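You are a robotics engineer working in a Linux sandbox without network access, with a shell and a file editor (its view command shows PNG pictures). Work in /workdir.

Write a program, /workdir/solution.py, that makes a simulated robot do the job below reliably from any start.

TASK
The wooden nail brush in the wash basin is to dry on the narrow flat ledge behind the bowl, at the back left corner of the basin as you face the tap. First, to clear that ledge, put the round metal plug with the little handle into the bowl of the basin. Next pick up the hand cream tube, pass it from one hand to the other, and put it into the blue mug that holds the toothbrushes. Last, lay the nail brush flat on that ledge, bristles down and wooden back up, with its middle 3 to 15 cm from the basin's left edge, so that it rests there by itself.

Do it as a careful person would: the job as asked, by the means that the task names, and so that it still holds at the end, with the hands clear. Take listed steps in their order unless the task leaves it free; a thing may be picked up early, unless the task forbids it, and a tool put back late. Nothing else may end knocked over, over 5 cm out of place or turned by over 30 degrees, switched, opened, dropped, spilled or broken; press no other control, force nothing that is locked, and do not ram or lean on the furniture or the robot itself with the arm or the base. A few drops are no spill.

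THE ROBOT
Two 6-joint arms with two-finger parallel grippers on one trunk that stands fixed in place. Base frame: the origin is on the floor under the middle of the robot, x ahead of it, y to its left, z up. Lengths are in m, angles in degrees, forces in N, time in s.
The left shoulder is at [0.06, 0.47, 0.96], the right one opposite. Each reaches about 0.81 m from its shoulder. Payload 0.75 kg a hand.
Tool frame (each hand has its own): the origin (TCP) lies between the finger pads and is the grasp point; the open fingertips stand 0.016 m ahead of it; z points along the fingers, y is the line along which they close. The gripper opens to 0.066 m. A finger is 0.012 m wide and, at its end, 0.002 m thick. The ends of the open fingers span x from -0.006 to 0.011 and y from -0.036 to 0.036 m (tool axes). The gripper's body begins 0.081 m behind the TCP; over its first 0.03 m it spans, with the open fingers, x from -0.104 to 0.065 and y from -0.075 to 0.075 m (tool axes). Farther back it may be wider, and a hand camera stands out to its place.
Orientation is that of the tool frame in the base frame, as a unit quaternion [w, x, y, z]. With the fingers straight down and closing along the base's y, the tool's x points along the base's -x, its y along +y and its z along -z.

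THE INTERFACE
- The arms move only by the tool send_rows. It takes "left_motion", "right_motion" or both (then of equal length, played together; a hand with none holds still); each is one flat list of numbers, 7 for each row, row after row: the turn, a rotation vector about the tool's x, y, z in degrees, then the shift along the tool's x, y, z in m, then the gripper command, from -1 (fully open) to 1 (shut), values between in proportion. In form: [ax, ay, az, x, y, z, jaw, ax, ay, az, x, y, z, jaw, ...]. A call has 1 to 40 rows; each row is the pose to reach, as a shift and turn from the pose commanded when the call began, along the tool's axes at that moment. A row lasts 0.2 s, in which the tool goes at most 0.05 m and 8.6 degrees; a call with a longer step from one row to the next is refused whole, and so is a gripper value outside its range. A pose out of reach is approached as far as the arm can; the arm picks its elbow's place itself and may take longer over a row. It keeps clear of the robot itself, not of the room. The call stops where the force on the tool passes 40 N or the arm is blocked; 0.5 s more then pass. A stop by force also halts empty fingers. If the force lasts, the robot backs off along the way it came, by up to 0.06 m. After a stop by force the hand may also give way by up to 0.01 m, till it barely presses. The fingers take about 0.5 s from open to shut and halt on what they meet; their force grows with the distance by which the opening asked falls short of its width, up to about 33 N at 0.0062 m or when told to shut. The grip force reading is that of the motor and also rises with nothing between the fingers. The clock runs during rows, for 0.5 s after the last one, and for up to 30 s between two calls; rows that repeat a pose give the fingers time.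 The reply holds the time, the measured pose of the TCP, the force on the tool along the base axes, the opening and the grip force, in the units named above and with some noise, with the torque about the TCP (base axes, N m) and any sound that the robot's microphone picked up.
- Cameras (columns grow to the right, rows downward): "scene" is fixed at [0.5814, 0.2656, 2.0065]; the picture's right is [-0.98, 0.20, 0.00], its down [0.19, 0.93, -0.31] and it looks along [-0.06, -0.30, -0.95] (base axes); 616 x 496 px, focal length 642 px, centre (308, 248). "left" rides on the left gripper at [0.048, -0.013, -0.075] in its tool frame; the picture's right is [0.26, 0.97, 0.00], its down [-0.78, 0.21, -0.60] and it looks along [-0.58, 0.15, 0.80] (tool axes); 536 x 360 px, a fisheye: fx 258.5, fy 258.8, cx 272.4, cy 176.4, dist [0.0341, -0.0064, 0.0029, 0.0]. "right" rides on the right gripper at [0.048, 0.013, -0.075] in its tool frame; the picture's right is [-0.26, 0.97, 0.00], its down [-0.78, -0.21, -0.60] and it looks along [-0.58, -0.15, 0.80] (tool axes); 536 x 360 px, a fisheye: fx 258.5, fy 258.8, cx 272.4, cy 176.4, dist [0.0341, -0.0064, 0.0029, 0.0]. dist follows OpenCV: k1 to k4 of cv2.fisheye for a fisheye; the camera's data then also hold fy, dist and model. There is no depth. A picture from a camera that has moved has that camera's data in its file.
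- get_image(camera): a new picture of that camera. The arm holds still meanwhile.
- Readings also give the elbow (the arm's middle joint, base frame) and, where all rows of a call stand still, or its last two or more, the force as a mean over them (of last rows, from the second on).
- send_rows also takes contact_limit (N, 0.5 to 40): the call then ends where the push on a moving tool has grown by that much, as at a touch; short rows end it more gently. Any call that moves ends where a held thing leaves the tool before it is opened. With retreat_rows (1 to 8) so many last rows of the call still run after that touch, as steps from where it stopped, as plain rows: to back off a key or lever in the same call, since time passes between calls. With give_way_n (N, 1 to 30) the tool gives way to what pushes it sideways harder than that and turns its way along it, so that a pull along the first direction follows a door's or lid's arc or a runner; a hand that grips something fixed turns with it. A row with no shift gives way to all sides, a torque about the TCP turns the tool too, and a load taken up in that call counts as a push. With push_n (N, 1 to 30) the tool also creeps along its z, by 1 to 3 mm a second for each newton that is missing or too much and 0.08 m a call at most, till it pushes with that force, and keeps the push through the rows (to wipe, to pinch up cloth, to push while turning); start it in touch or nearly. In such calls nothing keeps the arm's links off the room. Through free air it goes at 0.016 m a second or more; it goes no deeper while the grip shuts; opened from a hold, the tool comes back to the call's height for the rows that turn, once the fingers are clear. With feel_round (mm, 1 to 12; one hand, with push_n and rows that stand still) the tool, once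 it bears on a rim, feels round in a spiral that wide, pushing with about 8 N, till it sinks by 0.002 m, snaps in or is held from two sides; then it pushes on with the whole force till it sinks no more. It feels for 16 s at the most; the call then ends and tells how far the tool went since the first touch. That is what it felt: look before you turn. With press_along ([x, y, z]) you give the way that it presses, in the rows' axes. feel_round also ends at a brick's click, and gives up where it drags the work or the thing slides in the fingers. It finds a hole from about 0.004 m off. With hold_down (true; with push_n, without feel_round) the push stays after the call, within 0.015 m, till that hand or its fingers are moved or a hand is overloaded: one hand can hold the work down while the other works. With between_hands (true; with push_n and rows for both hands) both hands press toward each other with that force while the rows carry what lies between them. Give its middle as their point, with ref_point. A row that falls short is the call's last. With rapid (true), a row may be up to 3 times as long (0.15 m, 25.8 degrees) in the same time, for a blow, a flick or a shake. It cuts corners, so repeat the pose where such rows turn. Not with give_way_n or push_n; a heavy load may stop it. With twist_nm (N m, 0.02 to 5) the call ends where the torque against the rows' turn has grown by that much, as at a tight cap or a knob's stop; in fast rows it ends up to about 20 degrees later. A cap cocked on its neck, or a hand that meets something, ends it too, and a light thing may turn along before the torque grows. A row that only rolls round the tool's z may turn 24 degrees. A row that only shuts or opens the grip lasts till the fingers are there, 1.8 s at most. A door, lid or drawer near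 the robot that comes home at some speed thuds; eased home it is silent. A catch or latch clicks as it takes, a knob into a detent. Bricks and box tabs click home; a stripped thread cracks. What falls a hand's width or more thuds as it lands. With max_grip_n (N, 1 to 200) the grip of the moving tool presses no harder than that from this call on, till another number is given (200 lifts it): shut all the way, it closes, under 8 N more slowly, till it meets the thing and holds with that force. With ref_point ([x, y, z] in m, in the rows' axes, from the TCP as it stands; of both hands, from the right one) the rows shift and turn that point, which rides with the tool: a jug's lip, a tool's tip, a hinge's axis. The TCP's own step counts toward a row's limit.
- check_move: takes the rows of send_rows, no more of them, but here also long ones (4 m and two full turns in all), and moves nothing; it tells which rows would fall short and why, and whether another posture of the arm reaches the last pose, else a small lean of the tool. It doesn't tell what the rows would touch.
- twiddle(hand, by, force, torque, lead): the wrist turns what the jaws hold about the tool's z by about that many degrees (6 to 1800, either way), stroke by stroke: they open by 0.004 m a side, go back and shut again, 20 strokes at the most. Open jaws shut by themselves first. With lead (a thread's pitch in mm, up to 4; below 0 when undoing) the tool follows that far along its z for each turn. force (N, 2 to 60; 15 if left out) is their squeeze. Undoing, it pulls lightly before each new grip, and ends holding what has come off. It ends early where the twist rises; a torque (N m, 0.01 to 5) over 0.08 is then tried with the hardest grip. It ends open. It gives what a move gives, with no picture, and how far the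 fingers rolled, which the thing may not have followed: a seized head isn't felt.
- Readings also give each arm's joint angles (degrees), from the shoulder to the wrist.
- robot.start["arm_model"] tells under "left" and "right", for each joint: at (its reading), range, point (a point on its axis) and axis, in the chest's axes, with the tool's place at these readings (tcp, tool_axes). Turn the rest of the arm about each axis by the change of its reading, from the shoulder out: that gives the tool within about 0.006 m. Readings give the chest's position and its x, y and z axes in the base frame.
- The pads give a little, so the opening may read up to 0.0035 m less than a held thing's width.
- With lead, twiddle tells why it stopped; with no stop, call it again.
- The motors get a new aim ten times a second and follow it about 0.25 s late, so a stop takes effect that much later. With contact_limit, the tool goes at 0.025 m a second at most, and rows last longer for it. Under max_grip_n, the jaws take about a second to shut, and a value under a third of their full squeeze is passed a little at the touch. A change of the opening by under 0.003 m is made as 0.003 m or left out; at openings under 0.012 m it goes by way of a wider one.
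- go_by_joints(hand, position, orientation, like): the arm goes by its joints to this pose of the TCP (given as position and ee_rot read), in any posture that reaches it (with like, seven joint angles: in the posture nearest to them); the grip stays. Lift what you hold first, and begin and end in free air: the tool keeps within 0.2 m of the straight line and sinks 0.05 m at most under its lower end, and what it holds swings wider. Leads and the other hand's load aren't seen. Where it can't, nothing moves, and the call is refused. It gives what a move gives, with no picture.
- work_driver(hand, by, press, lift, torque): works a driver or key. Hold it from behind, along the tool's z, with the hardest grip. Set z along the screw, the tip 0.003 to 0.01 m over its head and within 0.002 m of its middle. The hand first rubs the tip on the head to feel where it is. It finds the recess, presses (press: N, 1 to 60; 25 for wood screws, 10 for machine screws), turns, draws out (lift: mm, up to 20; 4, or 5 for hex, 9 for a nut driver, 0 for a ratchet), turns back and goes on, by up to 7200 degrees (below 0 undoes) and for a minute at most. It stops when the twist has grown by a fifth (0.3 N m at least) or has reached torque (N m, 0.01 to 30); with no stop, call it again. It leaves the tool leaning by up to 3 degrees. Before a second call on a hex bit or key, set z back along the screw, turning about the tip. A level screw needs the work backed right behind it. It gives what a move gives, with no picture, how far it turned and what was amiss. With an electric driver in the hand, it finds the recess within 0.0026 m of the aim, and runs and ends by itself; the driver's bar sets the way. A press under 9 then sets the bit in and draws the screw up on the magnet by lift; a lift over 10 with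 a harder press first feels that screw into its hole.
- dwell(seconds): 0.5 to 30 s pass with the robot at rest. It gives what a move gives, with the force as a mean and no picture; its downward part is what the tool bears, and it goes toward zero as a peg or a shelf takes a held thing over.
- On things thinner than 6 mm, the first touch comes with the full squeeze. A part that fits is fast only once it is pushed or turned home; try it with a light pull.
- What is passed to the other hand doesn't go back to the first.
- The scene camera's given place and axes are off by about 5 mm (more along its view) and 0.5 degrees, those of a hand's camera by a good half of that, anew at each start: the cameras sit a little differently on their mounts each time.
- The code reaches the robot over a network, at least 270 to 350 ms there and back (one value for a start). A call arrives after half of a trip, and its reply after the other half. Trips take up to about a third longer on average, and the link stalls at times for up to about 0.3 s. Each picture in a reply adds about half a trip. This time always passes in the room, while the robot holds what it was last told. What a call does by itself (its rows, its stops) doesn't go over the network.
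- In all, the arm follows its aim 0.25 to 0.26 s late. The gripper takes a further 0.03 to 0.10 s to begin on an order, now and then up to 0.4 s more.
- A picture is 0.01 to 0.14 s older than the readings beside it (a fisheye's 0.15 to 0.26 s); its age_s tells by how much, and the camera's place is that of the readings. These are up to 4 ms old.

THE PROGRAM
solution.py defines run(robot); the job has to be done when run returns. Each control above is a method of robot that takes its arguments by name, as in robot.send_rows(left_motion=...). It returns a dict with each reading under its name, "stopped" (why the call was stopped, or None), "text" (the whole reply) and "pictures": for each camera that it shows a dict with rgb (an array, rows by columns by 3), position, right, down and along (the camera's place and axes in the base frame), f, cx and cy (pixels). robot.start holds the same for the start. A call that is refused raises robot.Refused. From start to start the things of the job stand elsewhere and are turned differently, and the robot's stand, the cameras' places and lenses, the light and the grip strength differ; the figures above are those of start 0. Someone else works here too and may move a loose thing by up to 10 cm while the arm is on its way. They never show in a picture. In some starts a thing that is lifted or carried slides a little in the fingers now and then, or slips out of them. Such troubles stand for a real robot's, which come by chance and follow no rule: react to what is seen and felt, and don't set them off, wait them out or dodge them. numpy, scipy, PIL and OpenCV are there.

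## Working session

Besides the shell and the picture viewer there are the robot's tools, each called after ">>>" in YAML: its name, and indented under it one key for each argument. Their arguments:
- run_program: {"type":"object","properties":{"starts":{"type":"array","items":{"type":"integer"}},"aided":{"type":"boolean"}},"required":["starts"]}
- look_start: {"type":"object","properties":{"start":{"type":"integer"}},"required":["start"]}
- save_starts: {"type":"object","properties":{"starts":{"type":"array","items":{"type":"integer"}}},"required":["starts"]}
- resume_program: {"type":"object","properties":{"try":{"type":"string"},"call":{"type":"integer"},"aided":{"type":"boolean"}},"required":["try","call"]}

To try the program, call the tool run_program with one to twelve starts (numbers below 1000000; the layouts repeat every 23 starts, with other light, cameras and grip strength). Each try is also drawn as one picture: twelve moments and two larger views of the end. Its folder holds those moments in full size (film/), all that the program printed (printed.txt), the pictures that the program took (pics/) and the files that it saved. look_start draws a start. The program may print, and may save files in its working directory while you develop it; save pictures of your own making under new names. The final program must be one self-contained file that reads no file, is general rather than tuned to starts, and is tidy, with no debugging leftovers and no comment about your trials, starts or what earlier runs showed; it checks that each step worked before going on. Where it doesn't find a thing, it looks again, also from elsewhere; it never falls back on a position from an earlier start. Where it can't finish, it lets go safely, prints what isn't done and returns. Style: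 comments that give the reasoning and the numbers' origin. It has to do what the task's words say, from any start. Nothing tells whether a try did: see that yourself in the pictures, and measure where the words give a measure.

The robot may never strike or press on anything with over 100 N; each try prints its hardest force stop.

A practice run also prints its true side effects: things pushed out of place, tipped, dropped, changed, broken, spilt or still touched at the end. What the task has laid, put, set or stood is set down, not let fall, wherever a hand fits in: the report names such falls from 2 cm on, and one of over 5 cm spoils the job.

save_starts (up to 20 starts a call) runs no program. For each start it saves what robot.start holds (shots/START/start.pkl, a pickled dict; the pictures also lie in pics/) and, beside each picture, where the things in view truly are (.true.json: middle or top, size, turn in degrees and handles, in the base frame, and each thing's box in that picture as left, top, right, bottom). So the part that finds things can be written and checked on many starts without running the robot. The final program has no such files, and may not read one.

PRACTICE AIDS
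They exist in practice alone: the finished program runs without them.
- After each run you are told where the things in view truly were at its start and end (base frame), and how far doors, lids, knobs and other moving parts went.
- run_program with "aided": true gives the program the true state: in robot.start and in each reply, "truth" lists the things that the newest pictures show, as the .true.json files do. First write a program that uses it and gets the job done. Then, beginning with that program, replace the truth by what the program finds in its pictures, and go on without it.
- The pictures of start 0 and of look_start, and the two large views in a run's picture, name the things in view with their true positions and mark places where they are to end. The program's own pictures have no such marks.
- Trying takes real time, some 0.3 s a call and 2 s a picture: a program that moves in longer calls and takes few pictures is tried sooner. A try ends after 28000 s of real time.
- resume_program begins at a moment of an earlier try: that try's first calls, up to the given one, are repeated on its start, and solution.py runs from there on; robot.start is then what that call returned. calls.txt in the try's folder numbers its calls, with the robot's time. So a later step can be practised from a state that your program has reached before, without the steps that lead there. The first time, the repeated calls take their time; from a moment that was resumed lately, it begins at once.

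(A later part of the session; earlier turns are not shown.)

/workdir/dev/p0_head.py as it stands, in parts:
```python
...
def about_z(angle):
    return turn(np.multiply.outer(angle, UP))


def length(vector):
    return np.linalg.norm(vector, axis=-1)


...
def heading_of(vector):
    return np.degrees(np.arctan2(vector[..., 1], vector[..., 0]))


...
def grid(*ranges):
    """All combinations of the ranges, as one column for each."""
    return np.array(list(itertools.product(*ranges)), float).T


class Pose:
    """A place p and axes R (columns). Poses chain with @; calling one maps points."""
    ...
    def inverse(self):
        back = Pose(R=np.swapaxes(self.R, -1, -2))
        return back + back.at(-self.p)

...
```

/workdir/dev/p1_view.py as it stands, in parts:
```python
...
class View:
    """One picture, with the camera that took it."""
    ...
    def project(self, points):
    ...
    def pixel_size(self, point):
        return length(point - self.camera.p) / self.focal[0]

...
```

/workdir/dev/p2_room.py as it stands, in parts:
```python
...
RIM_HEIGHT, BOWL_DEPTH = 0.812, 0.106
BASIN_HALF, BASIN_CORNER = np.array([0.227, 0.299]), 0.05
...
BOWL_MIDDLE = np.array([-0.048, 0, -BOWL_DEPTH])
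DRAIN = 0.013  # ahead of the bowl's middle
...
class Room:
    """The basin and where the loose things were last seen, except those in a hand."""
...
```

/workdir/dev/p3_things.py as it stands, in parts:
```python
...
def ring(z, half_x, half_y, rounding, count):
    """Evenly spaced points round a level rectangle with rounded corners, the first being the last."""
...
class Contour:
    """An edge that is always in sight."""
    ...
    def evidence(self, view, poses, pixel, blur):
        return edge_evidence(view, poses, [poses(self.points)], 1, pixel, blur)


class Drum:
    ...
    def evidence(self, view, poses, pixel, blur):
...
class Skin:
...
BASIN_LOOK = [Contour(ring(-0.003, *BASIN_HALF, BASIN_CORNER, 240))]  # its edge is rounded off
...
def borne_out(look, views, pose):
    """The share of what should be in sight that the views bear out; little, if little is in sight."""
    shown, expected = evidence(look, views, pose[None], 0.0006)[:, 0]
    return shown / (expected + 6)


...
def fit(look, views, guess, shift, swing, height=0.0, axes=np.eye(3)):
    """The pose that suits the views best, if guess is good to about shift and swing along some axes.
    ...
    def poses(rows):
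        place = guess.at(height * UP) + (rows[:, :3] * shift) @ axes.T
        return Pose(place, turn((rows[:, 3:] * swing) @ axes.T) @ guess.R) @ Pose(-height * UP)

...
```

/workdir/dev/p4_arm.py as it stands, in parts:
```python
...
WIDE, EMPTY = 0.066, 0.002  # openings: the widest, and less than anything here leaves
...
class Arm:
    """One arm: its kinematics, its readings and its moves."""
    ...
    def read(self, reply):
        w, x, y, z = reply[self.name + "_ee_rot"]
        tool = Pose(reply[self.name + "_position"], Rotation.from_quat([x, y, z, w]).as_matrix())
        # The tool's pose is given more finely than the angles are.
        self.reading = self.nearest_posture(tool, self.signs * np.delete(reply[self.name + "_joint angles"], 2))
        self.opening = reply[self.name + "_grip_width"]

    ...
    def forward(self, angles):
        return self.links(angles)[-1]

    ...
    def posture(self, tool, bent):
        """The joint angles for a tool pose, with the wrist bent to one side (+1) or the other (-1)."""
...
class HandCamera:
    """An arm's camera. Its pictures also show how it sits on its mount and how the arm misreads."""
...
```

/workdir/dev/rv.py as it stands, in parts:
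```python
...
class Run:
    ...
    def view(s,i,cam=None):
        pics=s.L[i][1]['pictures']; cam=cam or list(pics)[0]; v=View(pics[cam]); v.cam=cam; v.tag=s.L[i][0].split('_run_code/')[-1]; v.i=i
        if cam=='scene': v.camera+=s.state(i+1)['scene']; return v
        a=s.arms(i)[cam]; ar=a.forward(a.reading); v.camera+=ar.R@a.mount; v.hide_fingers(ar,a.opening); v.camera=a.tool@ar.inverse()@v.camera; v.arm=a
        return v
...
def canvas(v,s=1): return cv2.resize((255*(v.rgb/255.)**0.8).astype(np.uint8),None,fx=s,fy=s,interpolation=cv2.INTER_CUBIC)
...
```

View /tmp/a.png

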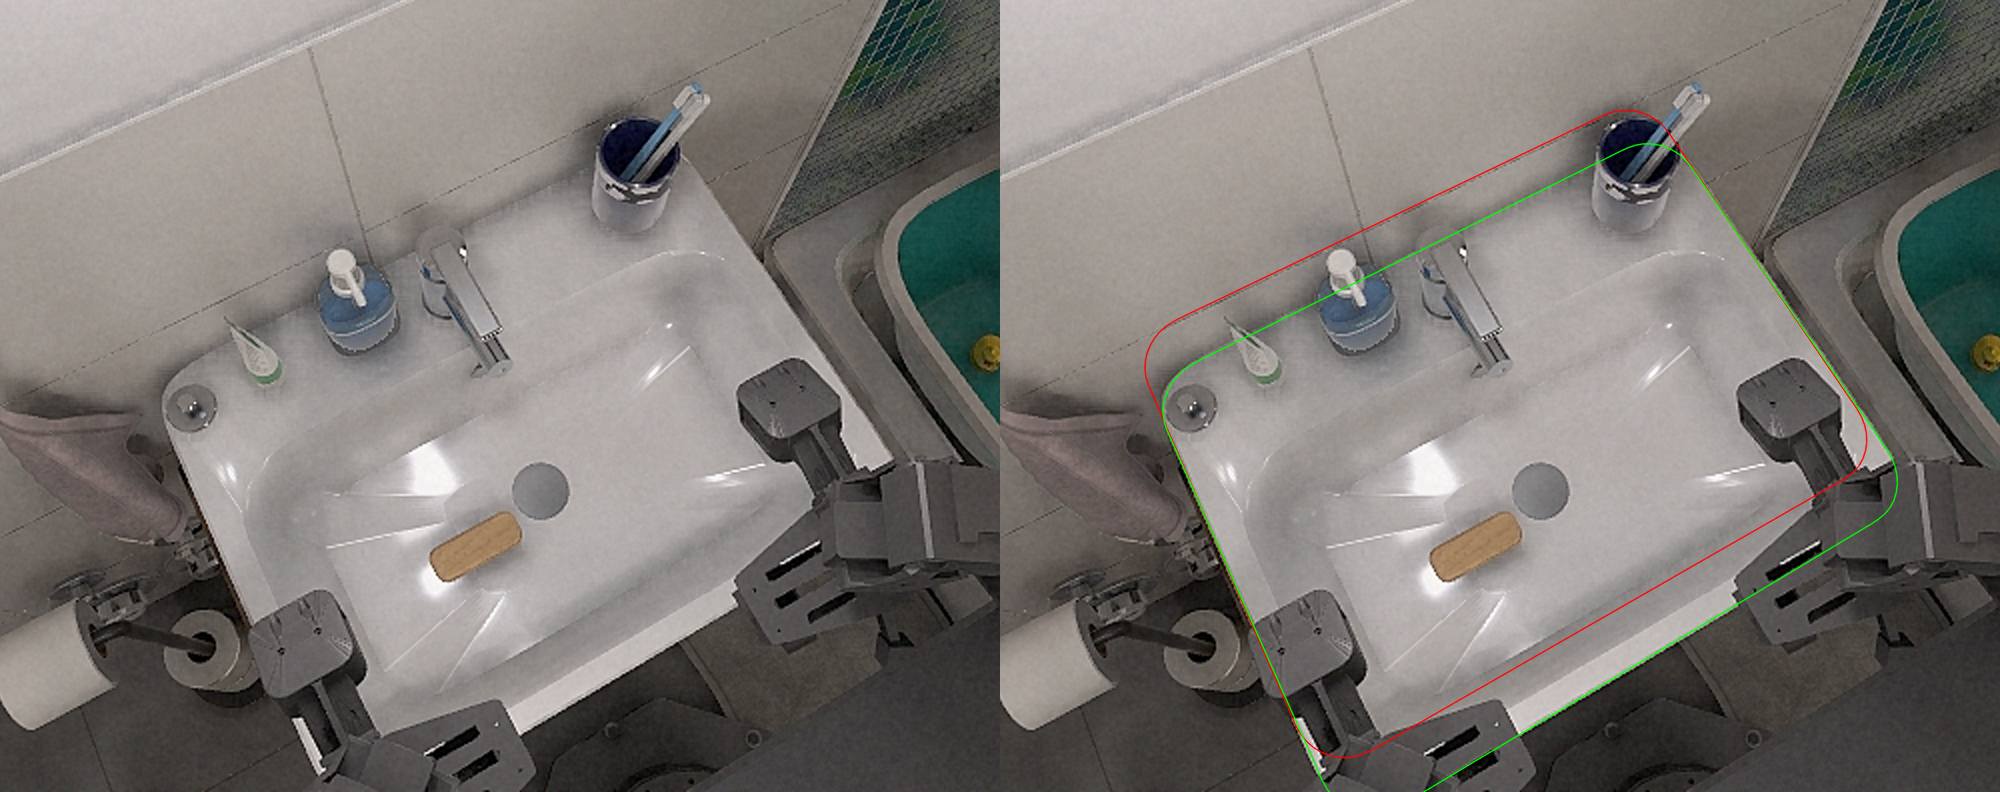

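```bash
cd /workdir/dev; export OMP_NUM_THREADS=1 OPENBLAS_NUM_THREADS=1; cat > t64.py <<'E'
from rv import *
import json
def truth(n):
    T=json.load(open(f'/workdir/shots/{n}/pics/000_scene.true.json')); T=T if isinstance(T,list) else T.get('things',T)
    b=[t for t in T if t['name']=='wash basin'][0]; p=b.get('top') or b.get('centre'); return np.array([p[0]+0.045,p[1],0.812])
def peaks(view,look,n=4):
    x, y = grid(np.arange(0.42, 0.61, 0.005), np.arange(-0.25, 0.3, 0.005))
    rough = [Pose(np.c_[x, y, 0 * x + RIM_HEIGHT], about_z(yaw)) for yaw in (-4, -2, 0, 2, 4)]
    values = np.array([evidence(look, [view], poses, 0.004)[0] for poses in rough]); out=[]
    for _ in range(n):
        row, column = np.unravel_index(np.argmax(values), values.shape)
        g=rough[row][column]; values[:,length(rough[0].p-g.p)<0.02]=-np.inf
        b=fit(look,[view],g,(0.01,0.01,0),(0,0,1.5)); out.append((b,borne_out(look,[view],b)))
    return out
if __name__=='__main__':
    ns=sorted(int(n) for n in os.listdir('/workdir/shots'))[int(sys.argv[1])::2]
    for n in ns:
        S=pickle.load(open(f'/workdir/shots/{n}/start.pkl','rb')); v=View(S['pictures']['scene']); t=truth(n); t0=time.time()
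        P=peaks(v,BASIN_LOOK); good=[(s,b) for b,s in P if length(b.p-P[np.argmin([length(b.p-t) for b,s in P])][0].p)<.012]; s,b=max(good,key=lambda a:a[0])
        bad=[(s2,b2) for b2,s2 in P if length(b2.p-b.p)>=.012]; s2,b2=max(bad,key=lambda a:a[0])
        print(n,'first' if length(P[0][0].p-b.p)<.012 else 'NOTFIRST',((b.p-t)*1000).round()[:2],round(heading_of(b.x),1),round(s,2),'| rival',((b2.p-t)*1000).round()[:2],round(s2,2),'margin',round(s-s2,2),round(time.time()-t0,1),flush=True)
E
python t64.py 0 > /tmp/o0 & python t64.py 1 > /tmp/o1; wait; cat /tmp/o0 /tmp/o1 | awk '{print $(NF-1), $0}' | sort -n | cut -d' ' -f2- | head -30; cat /tmp/o0 /tmp/o1 | wc -l
```

```text
7 first [ 7. -9.] 0.0 0.86 | rival [31. -8.] 0.73 margin 0.13 0.9
1 first [-8. -0.] 0.2 0.75 | rival [ -8. -72.] 0.57 margin 0.18 1.0
2 first [-2. -6.] -0.0 0.85 | rival [ -2. -59.] 0.6 margin 0.25 0.9
3 first [ 3. -2.] 0.3 0.77 | rival [ 3. 30.] 0.48 margin 0.29 0.9
0 first [12. -0.] -0.2 1.11 | rival [91. -0.] 0.73 margin 0.38 1.1
4 first [7. 2.] -0.1 1.03 | rival [ 7. 68.] 0.63 margin 0.4 0.9
5 first [-3. 18.] -0.5 1.1 | rival [77. 17.] 0.67 margin 0.43 0.9
7Traceback (most recent call last):
  File "/workdir/dev/t64.py", line 20, in <module>
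    bad=[(s2,b2) for b2,s2 in P if length(b2.p-b.p)>=.012]; s2,b2=max(bad,key=lambda a:a[0])
                                                                  ~~~^^^^^^^^^^^^^^^^^^^^^^^
ValueError: max() iterable argument is empty
Traceback (most recent call last):
  File "/workdir/dev/t64.py", line 20, in <module>
    bad=[(s2,b2) for b2,s2 in P if length(b2.p-b.p)>=.012]; s2,b2=max(bad,key=lambda a:a[0])
                                                                  ~~~^^^^^^^^^^^^^^^^^^^^^^^
ValueError: max() iterable argument is empty
```

```bash
cd /workdir/dev; export OMP_NUM_THREADS=1 OPENBLAS_NUM_THREADS=1; sed -i 's/s2,b2=max(bad,key=lambda a:a\[0\])/s2,b2=max(bad+[(0,b)],key=lambda a:a[0])/; s/def peaks(view,look,n=4)/def peaks(view,look,n=6)/' t64.py; python t64.py 0 > /tmp/o0 & python t64.py 1 > /tmp/o1; wait; cat /tmp/o0 /tmp/o1 | awk '{print $(NF-1), $0}' | sort -n | cut -d' ' -f2- | head -24; cat /tmp/o0 /tmp/o1 | wc -l
```

```text
30 NOTFIRST [-0. 11.] 0.1 0.69 | rival [ -0. -13.] 0.81 margin -0.12 1.0
1005 first [10.  9.] 1.2 0.64 | rival [34.  9.] 0.61 margin 0.03 1.1
59 NOTFIRST [ 5. 16.] 0.6 0.55 | rival [54. 16.] 0.46 margin 0.09 1.1
1 first [-8. -0.] 0.2 0.75 | rival [ -8. -29.] 0.64 margin 0.11 1.2
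1012 first [3. 6.] -0.2 0.69 | rival [39.  4.] 0.57 margin 0.12 1.1
1034 first [4. 7.] 0.5 0.61 | rival [55.  7.] 0.49 margin 0.12 1.1
1036 first [-2.  5.] 0.0 0.76 | rival [23.  5.] 0.64 margin 0.12 1.1
7 first [ 7. -9.] 0.0 0.86 | rival [31. -8.] 0.73 margin 0.13 1.0
1037 first [-2. -3.] 0.4 0.66 | rival [92. -3.] 0.51 margin 0.15 1.0
26 first [ 8. -1.] 0.2 0.66 | rival [-90.  -1.] 0.51 margin 0.15 1.0
1027 first [7. 8.] 0.3 0.82 | rival [-112.    8.] 0.66 margin 0.16 1.0
23 first [ 8. -2.] -0.1 0.85 | rival [59. -2.] 0.69 margin 0.16 1.1
19 first [ 7. -3.] 0.3 0.8 | rival [31. -3.] 0.64 margin 0.17 1.1
33 first [-0.  2.] 0.2 0.66 | rival [  0. -83.] 0.47 margin 0.18 1.1
1001 first [-5. -1.] 0.4 0.77 | rival [ -5. -37.] 0.58 margin 0.19 1.2
1009 first [-5.  3.] 0.1 0.72 | rival [ -5. -35.] 0.53 margin 0.19 1.1
1011 first [  0. -11.] -0.2 0.74 | rival [ 1. 51.] 0.55 margin 0.19 1.2
1006 first [-1. -0.] 0.4 0.73 | rival [-2. 87.] 0.52 margin 0.21 1.1
1031 first [15. -6.] 0.2 0.77 | rival [61. -6.] 0.56 margin 0.21 1.1
1035 first [10. -0.] -0.5 0.83 | rival [11. 75.] 0.62 margin 0.21 1.1
14 first [  2. -13.] 0.0 0.84 | rival [  2. -77.] 0.63 margin 0.22 1.0
18 first [ 7. 10.] -0.2 0.75 | rival [-91.  11.] 0.53 margin 0.22 1.1
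21 first [-4. -4.] 0.3 0.77 | rival [ -4. -89.] 0.54 margin 0.22 1.1
1025 first [-2. -9.] -0.0 0.91 | rival [ -2. -53.] 0.67 margin 0.23 1.1
82
```

```bash
cd /workdir/dev; export OMP_NUM_THREADS=1 OPENBLAS_NUM_THREADS=1; cat > t65.py <<'E'
from t64 import *
class Brink:
    def __init__(self, inner, outer, w=1): self.inner, self.outer, self.w = inner, outer, w
    def evidence(self, view, poses, pixel, blur):
        inner, outer = (view.project(poses(line)) for line in (self.inner, self.outer))
        step = np.tanh((view.read("light", inner, blur) - view.read("light", outer, blur)) / 0.3)
        seen = view.read("open_view", inner) * view.read("open_view", outer)
        size = self.w*length(np.diff(inner, axis=1)) / 4 * (view.pixel_size(poses.p) / pixel)[:, None] * seen[:,1:]
        return (size * step[:,1:]).sum(-1), 0*size.sum(-1)
def off(d): return ring(-0.003, *(BASIN_HALF+d), BASIN_CORNER+d, 240)
drain=Contour(ring(0,.03,.03,.03,28)+BOWL_MIDDLE+[DRAIN,0,0])
LK={'base':BASIN_LOOK,'drain':BASIN_LOOK+[drain]*2,'step':BASIN_LOOK+[Brink(off(-.007),off(.007))],'both':BASIN_LOOK+[Brink(off(-.007),off(.007))]+[drain]*2}
if __name__=='__main__':
    ns=sorted(int(n) for n in os.listdir('/workdir/shots'))[int(sys.argv[1])::2]; res={}
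    for n in ns:
        S=pickle.load(open(f'/workdir/shots/{n}/start.pkl','rb')); v=View(S['pictures']['scene']); t=truth(n)
        for k,look in LK.items():
            P=peaks(v,look,5); P.sort(key=lambda a:-a[1]); b,s=P[0]; r=[(b2,s2) for b2,s2 in P if length(b2.p-b.p)>.012]+[(b,0)]
            res[n,k]=((b.p-t)[:2]*1000,s,(r[0][0].p-t)[:2]*1000,r[0][1])
    pickle.dump(res,open(f'/tmp/res{sys.argv[1]}.pkl','wb'))
E
python t65.py 0 & python t65.py 1; wait; python - <<'E'
import pickle,numpy as np
r={**pickle.load(open('/tmp/res0.pkl','rb')),**pickle.load(open('/tmp/res1.pkl','rb'))}
for k in ('base','drain','step','both'):
    rows=sorted([(v[1]-v[3],n,v) for (n,kk),v in r.items() if kk==k],key=lambda a:a[0])
    print(k,'min share',round(min(v[1] for _,_,v in rows),2),'max err',np.abs([v[0] for _,_,v in rows]).max(0).round(),'max rival',round(max(v[3] for _,_,v in rows),2))
    for m,n,v in rows[:6]: print('   ',n,round(m,2),v[0].round(),round(v[1],2),v[2].round(),round(v[3],2))
E
```

```text
base min share 0.55 max err [21. 22.] max rival 0.73
    1005 0.03 [10.  9.] 0.64 [34.  9.] 0.61
    59 0.09 [ 5. 16.] 0.55 [54. 16.] 0.46
    1 0.11 [-8. -0.] 0.75 [ -8. -29.] 0.64
    30 0.12 [ -0. -13.] 0.81 [-0. 11.] 0.69
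    1012 0.12 [3. 6.] 0.69 [39.  4.] 0.57
    1036 0.12 [-2.  5.] 0.76 [23.  5.] 0.64
drain min share 0.62 max err [21. 22.] max rival 0.64
    1034 0.2 [4. 7.] 0.62 [ 3. 65.] 0.42
    23 0.25 [ 8. -2.] 0.83 [59. -2.] 0.59
    59 0.26 [ 5. 16.] 0.64 [54. 16.] 0.38
    21 0.27 [-4. -5.] 0.74 [ -4. -89.] 0.47
    29 0.27 [2. 5.] 0.72 [26.  5.] 0.45
    1012 0.27 [4. 6.] 0.68 [  3. -35.] 0.4
step min share 1.03 max err [20. 22.] max rival 1.14
    26 0.07 [ 8. -1.] 1.06 [-90.  -1.] 0.99
    1027 0.24 [7. 8.] 1.26 [-90.   8.] 1.02
    1010 0.25 [ 9. -9.] 1.39 [-86.  -9.] 1.14
    1037 0.26 [-8. -3.] 1.12 [91. -1.] 0.86
    18 0.27 [ 6. 10.] 1.22 [-91.  11.] 0.95
    30 0.32 [ -1. -14.] 1.32 [-102.  -14.] 1.0
both min share 1.05 max err [21. 22.] max rival 0.98
    26 0.24 [ 7. -1.] 1.09 [-90.  -2.] 0.85
    1010 0.37 [  9. -10.] 1.35 [-86.  -9.] 0.98
    30 0.37 [ -1. -14.] 1.23 [-102.  -14.] 0.86
    18 0.37 [ 7. 11.] 1.19 [-91.  11.] 0.82
    1037 0.37 [-4. -0.] 1.1 [91. -1.] 0.73
    16 0.38 [  0. -12.] 1.24 [-100.  -12.] 0.86
```

```bash
cd /workdir/dev; export OMP_NUM_THREADS=1 OPENBLAS_NUM_THREADS=1; cat > t66.py <<'E'
from t64 import *
from PIL import Image
drain=Contour(ring(0,.03,.03,.03,28)+BOWL_MIDDLE+[DRAIN,0,0])
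def pic(f):
    j=json.load(open(f[:-4]+'.json')); j['rgb']=np.array(Image.open(f).convert('RGB')); return j
# mount as for start 0, the same in all starts up to the given figures
S0=pickle.load(open('/workdir/shots/0/start.pkl','rb'))
class Rob:
    start=S0; cur=None
    def get_image(s,camera): return {'pictures':{camera:s.cur}}
BY={}
for n in range(23): BY[n]=truth(n)
runs=sorted(glob.glob('/workdir/runs/01[89]_*')+glob.glob('/workdir/runs/02[0-9]_*'))[int(sys.argv[1])::2]; ims=[]
for run in runs:
    fs=sorted(glob.glob(run+'/pics/*_left.png'))
    if len(fs)<6 or not fs[1].endswith('001_left.png'): continue
    n=int(run.split('start')[1]); t=BY[n%23]
    rob=Rob(); arm=Arm(rob,'left'); mount=arm.forward(arm.reading).inverse()@View(S0['pictures']['left']).camera
    sv=View(pic(run+'/pics/000_scene.png')); P=peaks(sv,BASIN_LOOK+[drain]*3,4); b0,s0=max(P,key=lambda a:a[1]); room=Room(b0); cam=None
    for f in fs[1:3]:
        rob.cur=pic(f); tool=View(rob.cur).camera@mount.inverse(); arm.reading=arm.posture(tool,1)
        if cam is None: cam=HandCamera(arm,room)
        else: v=cam.look()
    line=f'{run[-11:]} scene {((b0.p-t)*1000).round()[:2]} {s0:.2f}'
    for look in (BASIN_LOOK,BASIN_LOOK+[drain]*3):
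        b=fit(look,[v],b0,(0.008,0.008,0),0); line+=f' | close {((b.p-t)*1000).round()[:2]} {borne_out(look,[v],b):.2f}'
        w=[fit(look,[v],b0+d,(0.008,0.008,0),0) for d in ([.05,0,0],[-.05,0,0],[0,.05,0],[0,-.05,0])]
        line+=' wrong %.2f'%max([0]+[borne_out(look,[v],x) for x in w if length(x.p-b.p)>.012])
    print(line,flush=True)
E
python t66.py 0 > /tmp/o0 & python t66.py 1 > /tmp/o1; wait; cat /tmp/o0 /tmp/o1 | sort
```

```text
025_start40 scene [ 7. -5.] 0.94 | close [12. -2.] 0.51 wrong 0.28 | close [12. -2.] 0.51 wrong 0.28
025_start41 scene [-0. -4.] 0.84 | close [ 8. -2.] 0.54 wrong 0.36 | close [ 8. -2.] 0.54 wrong 0.36
025_start42 scene [13.  8.] 0.72 | close [ 2. -1.] 0.61 wrong 0.30 | close [ 2. -1.] 0.61 wrong 0.30
025_start43 scene [7. 6.] 0.87 | close [ 5. -2.] 0.58 wrong 0.26 | close [ 5. -2.] 0.58 wrong 0.26
025_start44 scene [ 1. 17.] 0.98 | close [6. 2.] 0.52 wrong 0.34 | close [6. 2.] 0.52 wrong 0.34
025_start45 scene [ 2. -3.] 0.97 | close [ 9. -0.] 0.55 wrong 0.27 | close [ 9. -0.] 0.55 wrong 0.27
026_start46 scene [10. -0.] 1.05 | close [8. 0.] 0.57 wrong 0.29 | close [8. 0.] 0.57 wrong 0.29
026_start47 scene [-3. -7.] 0.94 | close [6. 0.] 0.60 wrong 0.37 | close [6. 0.] 0.60 wrong 0.37
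026_start48 scene [16.  7.] 0.83 | close [-1. -0.] 0.63 wrong 0.32 | close [-1. -0.] 0.63 wrong 0.32
026_start49 scene [ 2. -2.] 1.06 | close [ 7. -1.] 0.65 wrong 0.34 | close [ 7. -1.] 0.65 wrong 0.34
026_start50 scene [7. 8.] 0.87 | close [ 3. -1.] 0.58 wrong 0.25 | close [ 3. -1.] 0.58 wrong 0.25
026_start51 scene [ 4. -1.] 0.92 | close [ 2. -4.] 0.63 wrong 0.40 | close [ 2. -4.] 0.63 wrong 0.40
026_start52 scene [3. 9.] 0.80 | close [-5. -1.] 0.48 wrong 0.30 | close [-5. -1.] 0.48 wrong 0.30
026_start53 scene [-3.  9.] 1.05 | close [-2.  1.] 0.66 wrong 0.33 | close [-2.  1.] 0.66 wrong 0.33
028_start46 scene [10. -0.] 1.05 | close [8. 1.] 0.60 wrong 0.31 | close [8. 1.] 0.60 wrong 0.31
028_start51 scene [ 4. -1.] 0.92 | close [ 3. -4.] 0.60 wrong 0.38 | close [ 3. -4.] 0.60 wrong 0.38
028_start53 scene [-3.  9.] 1.05 | close [2. 1.] 0.65 wrong 0.32 | close [2. 1.] 0.65 wrong 0.32
029_start54 scene [ -2. -11.] 1.09 | close [21. -0.] 0.51 wrong 0.36 | close [21. -0.] 0.51 wrong 0.36
029_start55 scene [ 8. -3.] 0.94 | close [-6.  2.] 0.56 wrong 0.26 | close [-6.  2.] 0.56 wrong 0.26
029_start56 scene [15.  3.] 0.79 | close [ 4. -2.] 0.51 wrong 0.27 | close [ 4. -2.] 0.51 wrong 0.27
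029_start57 scene [13.  9.] 1.02 | close [6. 2.] 0.57 wrong 0.26 | close [6. 2.] 0.57 wrong 0.26
029_start58 scene [ 7. -2.] 0.90 | close [ 6. -0.] 0.47 wrong 0.31 | close [ 6. -0.] 0.47 wrong 0.31
029_start59 scene [ 5. 16.] 0.68 | close [-1.  0.] 0.59 wrong 0.28 | close [-1.  0.] 0.59 wrong 0.28
029_start60 scene [8. 3.] 1.04 | close [ 2. -1.] 0.61 wrong 0.36 | close [ 2. -1.] 0.61 wrong 0.36
029_start61 scene [12.  9.] 0.89 | close [-1. -3.] 0.64 wrong 0.32 | close [-1. -3.] 0.64 wrong 0.32
029_start62 scene [ 3. -1.] 1.12 | close [-1.  0.] 0.61 wrong 0.34 | close [-1.  0.] 0.61 wrong 0.34
029_start63 scene [8. 7.] 1.07 | close [5. 1.] 0.54 wrong 0.29 | close [5. 1.] 0.54 wrong 0.29
029_start64 scene [1. 1.] 0.78 | close [1. 1.] 0.66 wrong 0.39 | close [1. 1.] 0.66 wrong 0.39
029_start65 scene [-1. -6.] 0.83 | close [ 3. -3.] 0.59 wrong 0.35 | close [ 3. -3.] 0.59 wrong 0.35
```

```bash
cd /workdir/dev; export OMP_NUM_THREADS=1 OPENBLAS_NUM_THREADS=1; cat > t67.py <<'E'
from t64 import *
from PIL import Image
drain=Contour(ring(0,.03,.03,.03,28)+BOWL_MIDDLE+[DRAIN,0,0])
def pic(f):
    j=json.load(open(f[:-4]+'.json')); j['rgb']=np.array(Image.open(f).convert('RGB')); return j
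S0=pickle.load(open('/workdir/shots/0/start.pkl','rb'))
class Rob:
    start=S0; cur=None
    def get_image(s,camera): return {'pictures':{camera:s.cur}}
BY={n:truth(n) for n in range(23)}
runs=sorted(glob.glob('/workdir/runs/02[5-9]_*'))[int(sys.argv[1])::2]; ims=[]
for run in runs:
    fs=sorted(glob.glob(run+'/pics/*_left.png'))
    if len(fs)<6 or not fs[1].endswith('001_left.png'): continue
    n=int(run.split('start')[1]); t=BY[n%23]
    rob=Rob(); arm=Arm(rob,'left'); mount=arm.forward(arm.reading).inverse()@View(S0['pictures']['left']).camera
    sv=View(pic(run+'/pics/000_scene.png')); P=peaks(sv,BASIN_LOOK+[drain]*3,2); b0,s0=max(P,key=lambda a:a[1]); room=Room(b0); cam=None
    line=f'{run[-11:]} scene {((b0.p-t)*1000).round()[:2]}'; b=b0; row=[]
    for k,f in enumerate(fs[1:8]):
        rob.cur=pic(f); tool=View(rob.cur).camera@mount.inverse(); arm.reading=arm.posture(tool,1); arm.opening=WIDE if k<3 else 0.05
        if cam is None: cam=HandCamera(arm,room); continue
        v=cam.look(); c=fit(BASIN_LOOK,[v],b,(0.008,0.008,0),0); s=borne_out(BASIN_LOOK,[v],c)
        if k==1: b=c
        line+=f' | {arm.misreading[4]:4.1f} x{v.camera.p[0]:.2f} ({(c.p-t)[0]*1000:3.0f},{(c.p-t)[1]*1000:3.0f}) {s:.2f}'
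        if n in (54,55) and k in (1,2,4):
            im=canvas(v); dr(im,v,c(BASIN_LOOK[0].points),(255,0,0)); dr(im,v,Pose(t+[.004,0,0])(BASIN_LOOK[0].points),(0,255,0)); row.append(im)
    if row: sheet(row,3,f'/tmp/c{n}.png')
    print(line,flush=True)
E
python t67.py 0 > /tmp/o0 & python t67.py 1 > /tmp/o1; wait; cat /tmp/o0 /tmp/o1 | sort; python -c "
import cv2,numpy as np
cv2.imwrite('/tmp/a.png',np.vstack([cv2.imread('/tmp/c54.png'),cv2.imread('/tmp/c55.png')]))"
```

```text
025_start40 scene [ 7. -5.] | -0.4 x0.43 ( 12, -2) 0.51 |  0.3 x0.51 (  9,  1) 0.57 |  0.5 x0.55 (  9,  1) 0.77 |  0.5 x0.50 (  6,  2) 0.68 |  0.6 x0.53 (  7,  2) 0.76 |  0.6 x0.54 (  8,  2) 0.88
025_start41 scene [-0. -4.] |  0.3 x0.43 (  8, -2) 0.54 |  0.5 x0.50 (  3, -1) 0.77 |  0.5 x0.53 (  5, -1) 0.87 |  0.4 x0.55 (  8, -1) 0.72 |  0.4 x0.55 (  6, -1) 0.63 |  0.5 x0.49 (  5, -1) 0.66
025_start42 scene [13.  8.] | -0.6 x0.44 (  2, -2) 0.61 | -0.6 x0.50 (  4, -2) 0.72 | -0.6 x0.54 (  4, -2) 1.06 | -0.6 x0.55 (  4, -2) 1.11 | -0.6 x0.56 (  6, -2) 1.15 | -0.6 x0.56 (  3, -2) 0.82
025_start43 scene [7. 6.] | -0.2 x0.43 (  5, -2) 0.58 | -0.3 x0.55 (  0, -3) 0.86 | -0.2 x0.58 (  3, -3) 0.86 | -0.2 x0.58 (  2, -2) 0.86 | -0.3 x0.60 (  4, -1) 0.76 | -0.2 x0.59 (  3, -1) 0.73
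025_start44 scene [ 1. 17.] |  2.2 x0.43 (  6,  2) 0.52 |  2.2 x0.52 ( 12,  7) 0.72 |  2.1 x0.57 ( 13,  6) 0.89 |  2.0 x0.58 ( 17,  6) 0.95 |  2.0 x0.62 ( 12,  7) 0.88 |  1.9 x0.62 ( 12,  8) 0.86
025_start45 scene [ 2. -3.] |  1.8 x0.43 (  9, -0) 0.55 |  1.8 x0.49 (  9, -0) 0.58 |  1.8 x0.53 (  8, -1) 0.65 |  1.8 x0.55 (  9, -0) 0.54 |  1.8 x0.56 ( 10,  2) 0.44 |  1.9 x0.52 (  7, -0) 0.86
026_start46 scene [10. -0.] |  2.7 x0.43 (  8,  0) 0.57 |  2.7 x0.51 (  8,  0) 0.76 |  2.7 x0.55 (  8, -1) 0.85 |  2.7 x0.56 (  8, -1) 0.74 |  2.6 x0.58 (  9, -1) 0.78 |  2.6 x0.57 ( 10,  0) 0.63
026_start47 scene [-3. -7.] |  2.2 x0.42 (  6,  0) 0.60 |  2.2 x0.52 (  5,  1) 0.77 |  2.1 x0.56 (  4, -0) 0.90 |  2.2 x0.53 (  5,  1) 0.75 |  2.2 x0.57 (  3,  1) 0.82 |  2.1 x0.59 (  5,  3) 0.52
026_start48 scene [16.  7.] | -0.0 x0.44 ( -1, -0) 0.64 |  0.0 x0.49 (  2,  0) 0.71 |  0.1 x0.53 (  3,  0) 0.71 |  0.0 x0.55 (  5, -0) 0.70 |  0.0 x0.57 (  8, -0) 0.69 |  0.0 x0.58 ( 10,  1) 0.82
026_start49 scene [ 2. -2.] |  1.4 x0.43 (  7, -1) 0.65 |  1.5 x0.52 (  4, -0) 0.68 |  1.5 x0.56 (  4, -0) 0.74 |  1.1 x0.50 (  8, -1) 0.58 |  0.8 x0.56 (  3, -2) 0.71 |  1.0 x0.57 ( 10, -2) 0.83
026_start50 scene [7. 8.] | -0.4 x0.43 (  3, -1) 0.58 | -0.5 x0.50 ( -0, -2) 0.59 | -0.4 x0.53 (  5, -1) 0.54 | -0.4 x0.55 (  7, -1) 0.56 | -0.3 x0.57 ( 10,  0) 0.59 | -0.3 x0.57 (  7, -1) 0.52
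026_start51 scene [ 4. -1.] | -3.6 x0.43 (  2, -4) 0.63 | -3.6 x0.49 (  4, -6) 0.62 | -3.6 x0.53 (  9, -6) 0.58 | -3.6 x0.55 ( 12, -5) 0.60 | -3.6 x0.57 ( 14, -5) 0.52 | -3.5 x0.53 (  8, -6) 0.89
026_start52 scene [3. 9.] | -3.7 x0.42 ( -5, -1) 0.48 | -3.9 x0.49 (  7, -3) 0.61 | -3.9 x0.54 (  9, -3) 0.61 | -3.8 x0.55 ( 13, -2) 0.69 | -3.9 x0.56 ( 17, -0) 0.76 | -3.9 x0.57 ( 15, -1) 0.76
026_start53 scene [-3.  9.] | -2.0 x0.42 ( -2,  1) 0.66 | -2.0 x0.52 (  2,  0) 0.78 | -2.0 x0.56 (  7,  0) 0.75 | -2.0 x0.58 ( 11,  1) 0.89 | -2.0 x0.58 ( 11,  1) 0.85 | -2.0 x0.58 ( 11,  1) 0.54
028_start46 scene [10. -0.] |  2.8 x0.43 (  8,  1) 0.60 |  2.8 x0.51 (  7,  0) 0.79 |  2.8 x0.55 (  6, -1) 0.83 |  2.7 x0.56 (  9, -1) 0.71 |  2.7 x0.58 (  9, -0) 0.84 |  2.7 x0.58 (  8, -0) 0.78
028_start51 scene [ 4. -1.] | -3.8 x0.43 (  3, -4) 0.60 | -3.7 x0.49 (  5, -7) 0.61 | -3.7 x0.53 (  9, -7) 0.59 | -3.6 x0.55 ( 12, -6) 0.50 | -3.6 x0.57 ( 14, -5) 0.40 | -3.6 x0.53 (  8, -6) 0.89
028_start53 scene [-3.  9.] | -2.1 x0.42 (  2,  1) 0.65 | -2.0 x0.52 (  4,  0) 0.79 | -2.0 x0.56 (  7,  0) 0.83 | -2.1 x0.58 ( 14,  2) 0.90 | -2.1 x0.58 (  8,  0) 0.58 | -2.0 x0.40 (  0, -1) 0.09
029_start54 scene [ -2. -11.] |  4.1 x0.43 ( 21, -0) 0.51 |  4.5 x0.51 ( 14,  5) 0.66 |  4.2 x0.54 ( 18,  5) 0.69 |  4.2 x0.56 ( 24,  5) 0.60 |  4.1 x0.57 ( 29,  5) 0.57 |  4.1 x0.57 ( -2,  5) 0.59
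029_start55 scene [ 8. -3.] | -0.9 x0.43 ( -6,  2) 0.56 | -0.9 x0.53 ( -1,  2) 0.63 | -0.9 x0.56 (  1,  2) 0.67 | -1.0 x0.58 (  3,  2) 0.70 | -1.2 x0.60 (  6,  3) 0.78 | -1.2 x0.60 (  6,  3) 0.68
029_start56 scene [15.  3.] | -3.8 x0.43 (  4, -2) 0.51 | -3.5 x0.53 (  9, -2) 0.71 | -3.5 x0.55 ( 12, -3) 0.70 | -3.5 x0.57 ( 16, -1) 0.78 | -3.5 x0.58 ( 22,  2) 0.73 | -3.4 x0.59 ( 19,  1) 0.73
029_start57 scene [13.  9.] | -0.2 x0.44 (  6,  2) 0.57 | -0.2 x0.54 (  6, -0) 0.72 | -0.1 x0.58 (  7,  0) 0.84 | -0.2 x0.59 (  8, -0) 0.96 | -0.1 x0.59 ( 10,  1) 1.01 | -0.1 x0.59 ( 11,  1) 0.69
029_start58 scene [ 7. -2.] | -1.8 x0.44 (  6, -0) 0.47 | -1.6 x0.47 (  2, -2) 0.60 | -1.6 x0.51 (  6, -0) 0.56 | -1.6 x0.53 (  8,  1) 0.53 | -1.7 x0.55 ( 15,  4) 0.44 | -1.7 x0.55 (  7, -1) 0.70
029_start59 scene [ 5. 16.] |  1.1 x0.48 ( -1,  0) 0.59 |  0.9 x0.55 (  5,  1) 0.80 |  0.9 x0.53 (  8,  1) 0.59 |  0.9 x0.56 (  9,  1) 0.65 |  0.9 x0.58 (  7,  0) 0.77 |  0.9 x0.61 (  9, -1) 0.66
029_start60 scene [8. 3.] |  1.1 x0.44 (  2, -1) 0.61 |  0.9 x0.50 (  3, -1) 0.67 |  1.1 x0.53 (  3, -1) 0.79 |  1.1 x0.54 (  5, -1) 1.13 |  1.1 x0.56 (  4, -2) 1.14 |  1.1 x0.56 (  5, -2) 1.15
029_start61 scene [12.  9.] | -4.1 x0.43 ( -1, -3) 0.64 | -4.1 x0.49 (  2, -5) 0.67 | -4.1 x0.52 (  5, -5) 0.62 | -4.0 x0.53 (  8, -6) 0.59 | -4.1 x0.55 (-33, -4) 0.47 | -4.1 x0.55 ( 10, -6) 0.43
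029_start62 scene [ 3. -1.] | -0.9 x0.43 ( -1,  0) 0.61 | -1.0 x0.48 (  2, -1) 0.68 | -0.8 x0.51 (  2, -0) 0.76 | -0.9 x0.53 (  5, -1) 0.90 | -1.0 x0.55 (  9, -1) 0.91 | -0.9 x0.55 (-15, -1) 0.45
029_start63 scene [8. 7.] | -0.1 x0.43 (  5,  1) 0.54 | -0.1 x0.51 (  4,  0) 0.61 | -0.1 x0.56 (  9,  1) 0.67 |  0.0 x0.57 (  9,  1) 0.86 |  0.1 x0.59 ( 15,  4) 0.80 |  0.1 x0.59 (  8,  2) 0.56
029_start64 scene [1. 1.] |  1.3 x0.43 (  1,  1) 0.66 |  1.2 x0.50 (  4,  1) 0.69 |  1.3 x0.53 (  3,  1) 0.82 |  1.4 x0.54 (  3,  1) 1.05 |  1.3 x0.55 (  5,  1) 1.08 |  1.2 x0.55 (  6,  0) 0.95
029_start65 scene [-1. -6.] | -1.1 x0.42 (  3, -3) 0.59 | -1.0 x0.49 (  4, -3) 0.70 | -1.0 x0.53 (  7, -3) 0.78 | -1.1 x0.54 (  6, -3) 1.03 | -1.0 x0.55 (  9, -3) 1.17 | -1.0 x0.55 (-11, -2) 0.57
```

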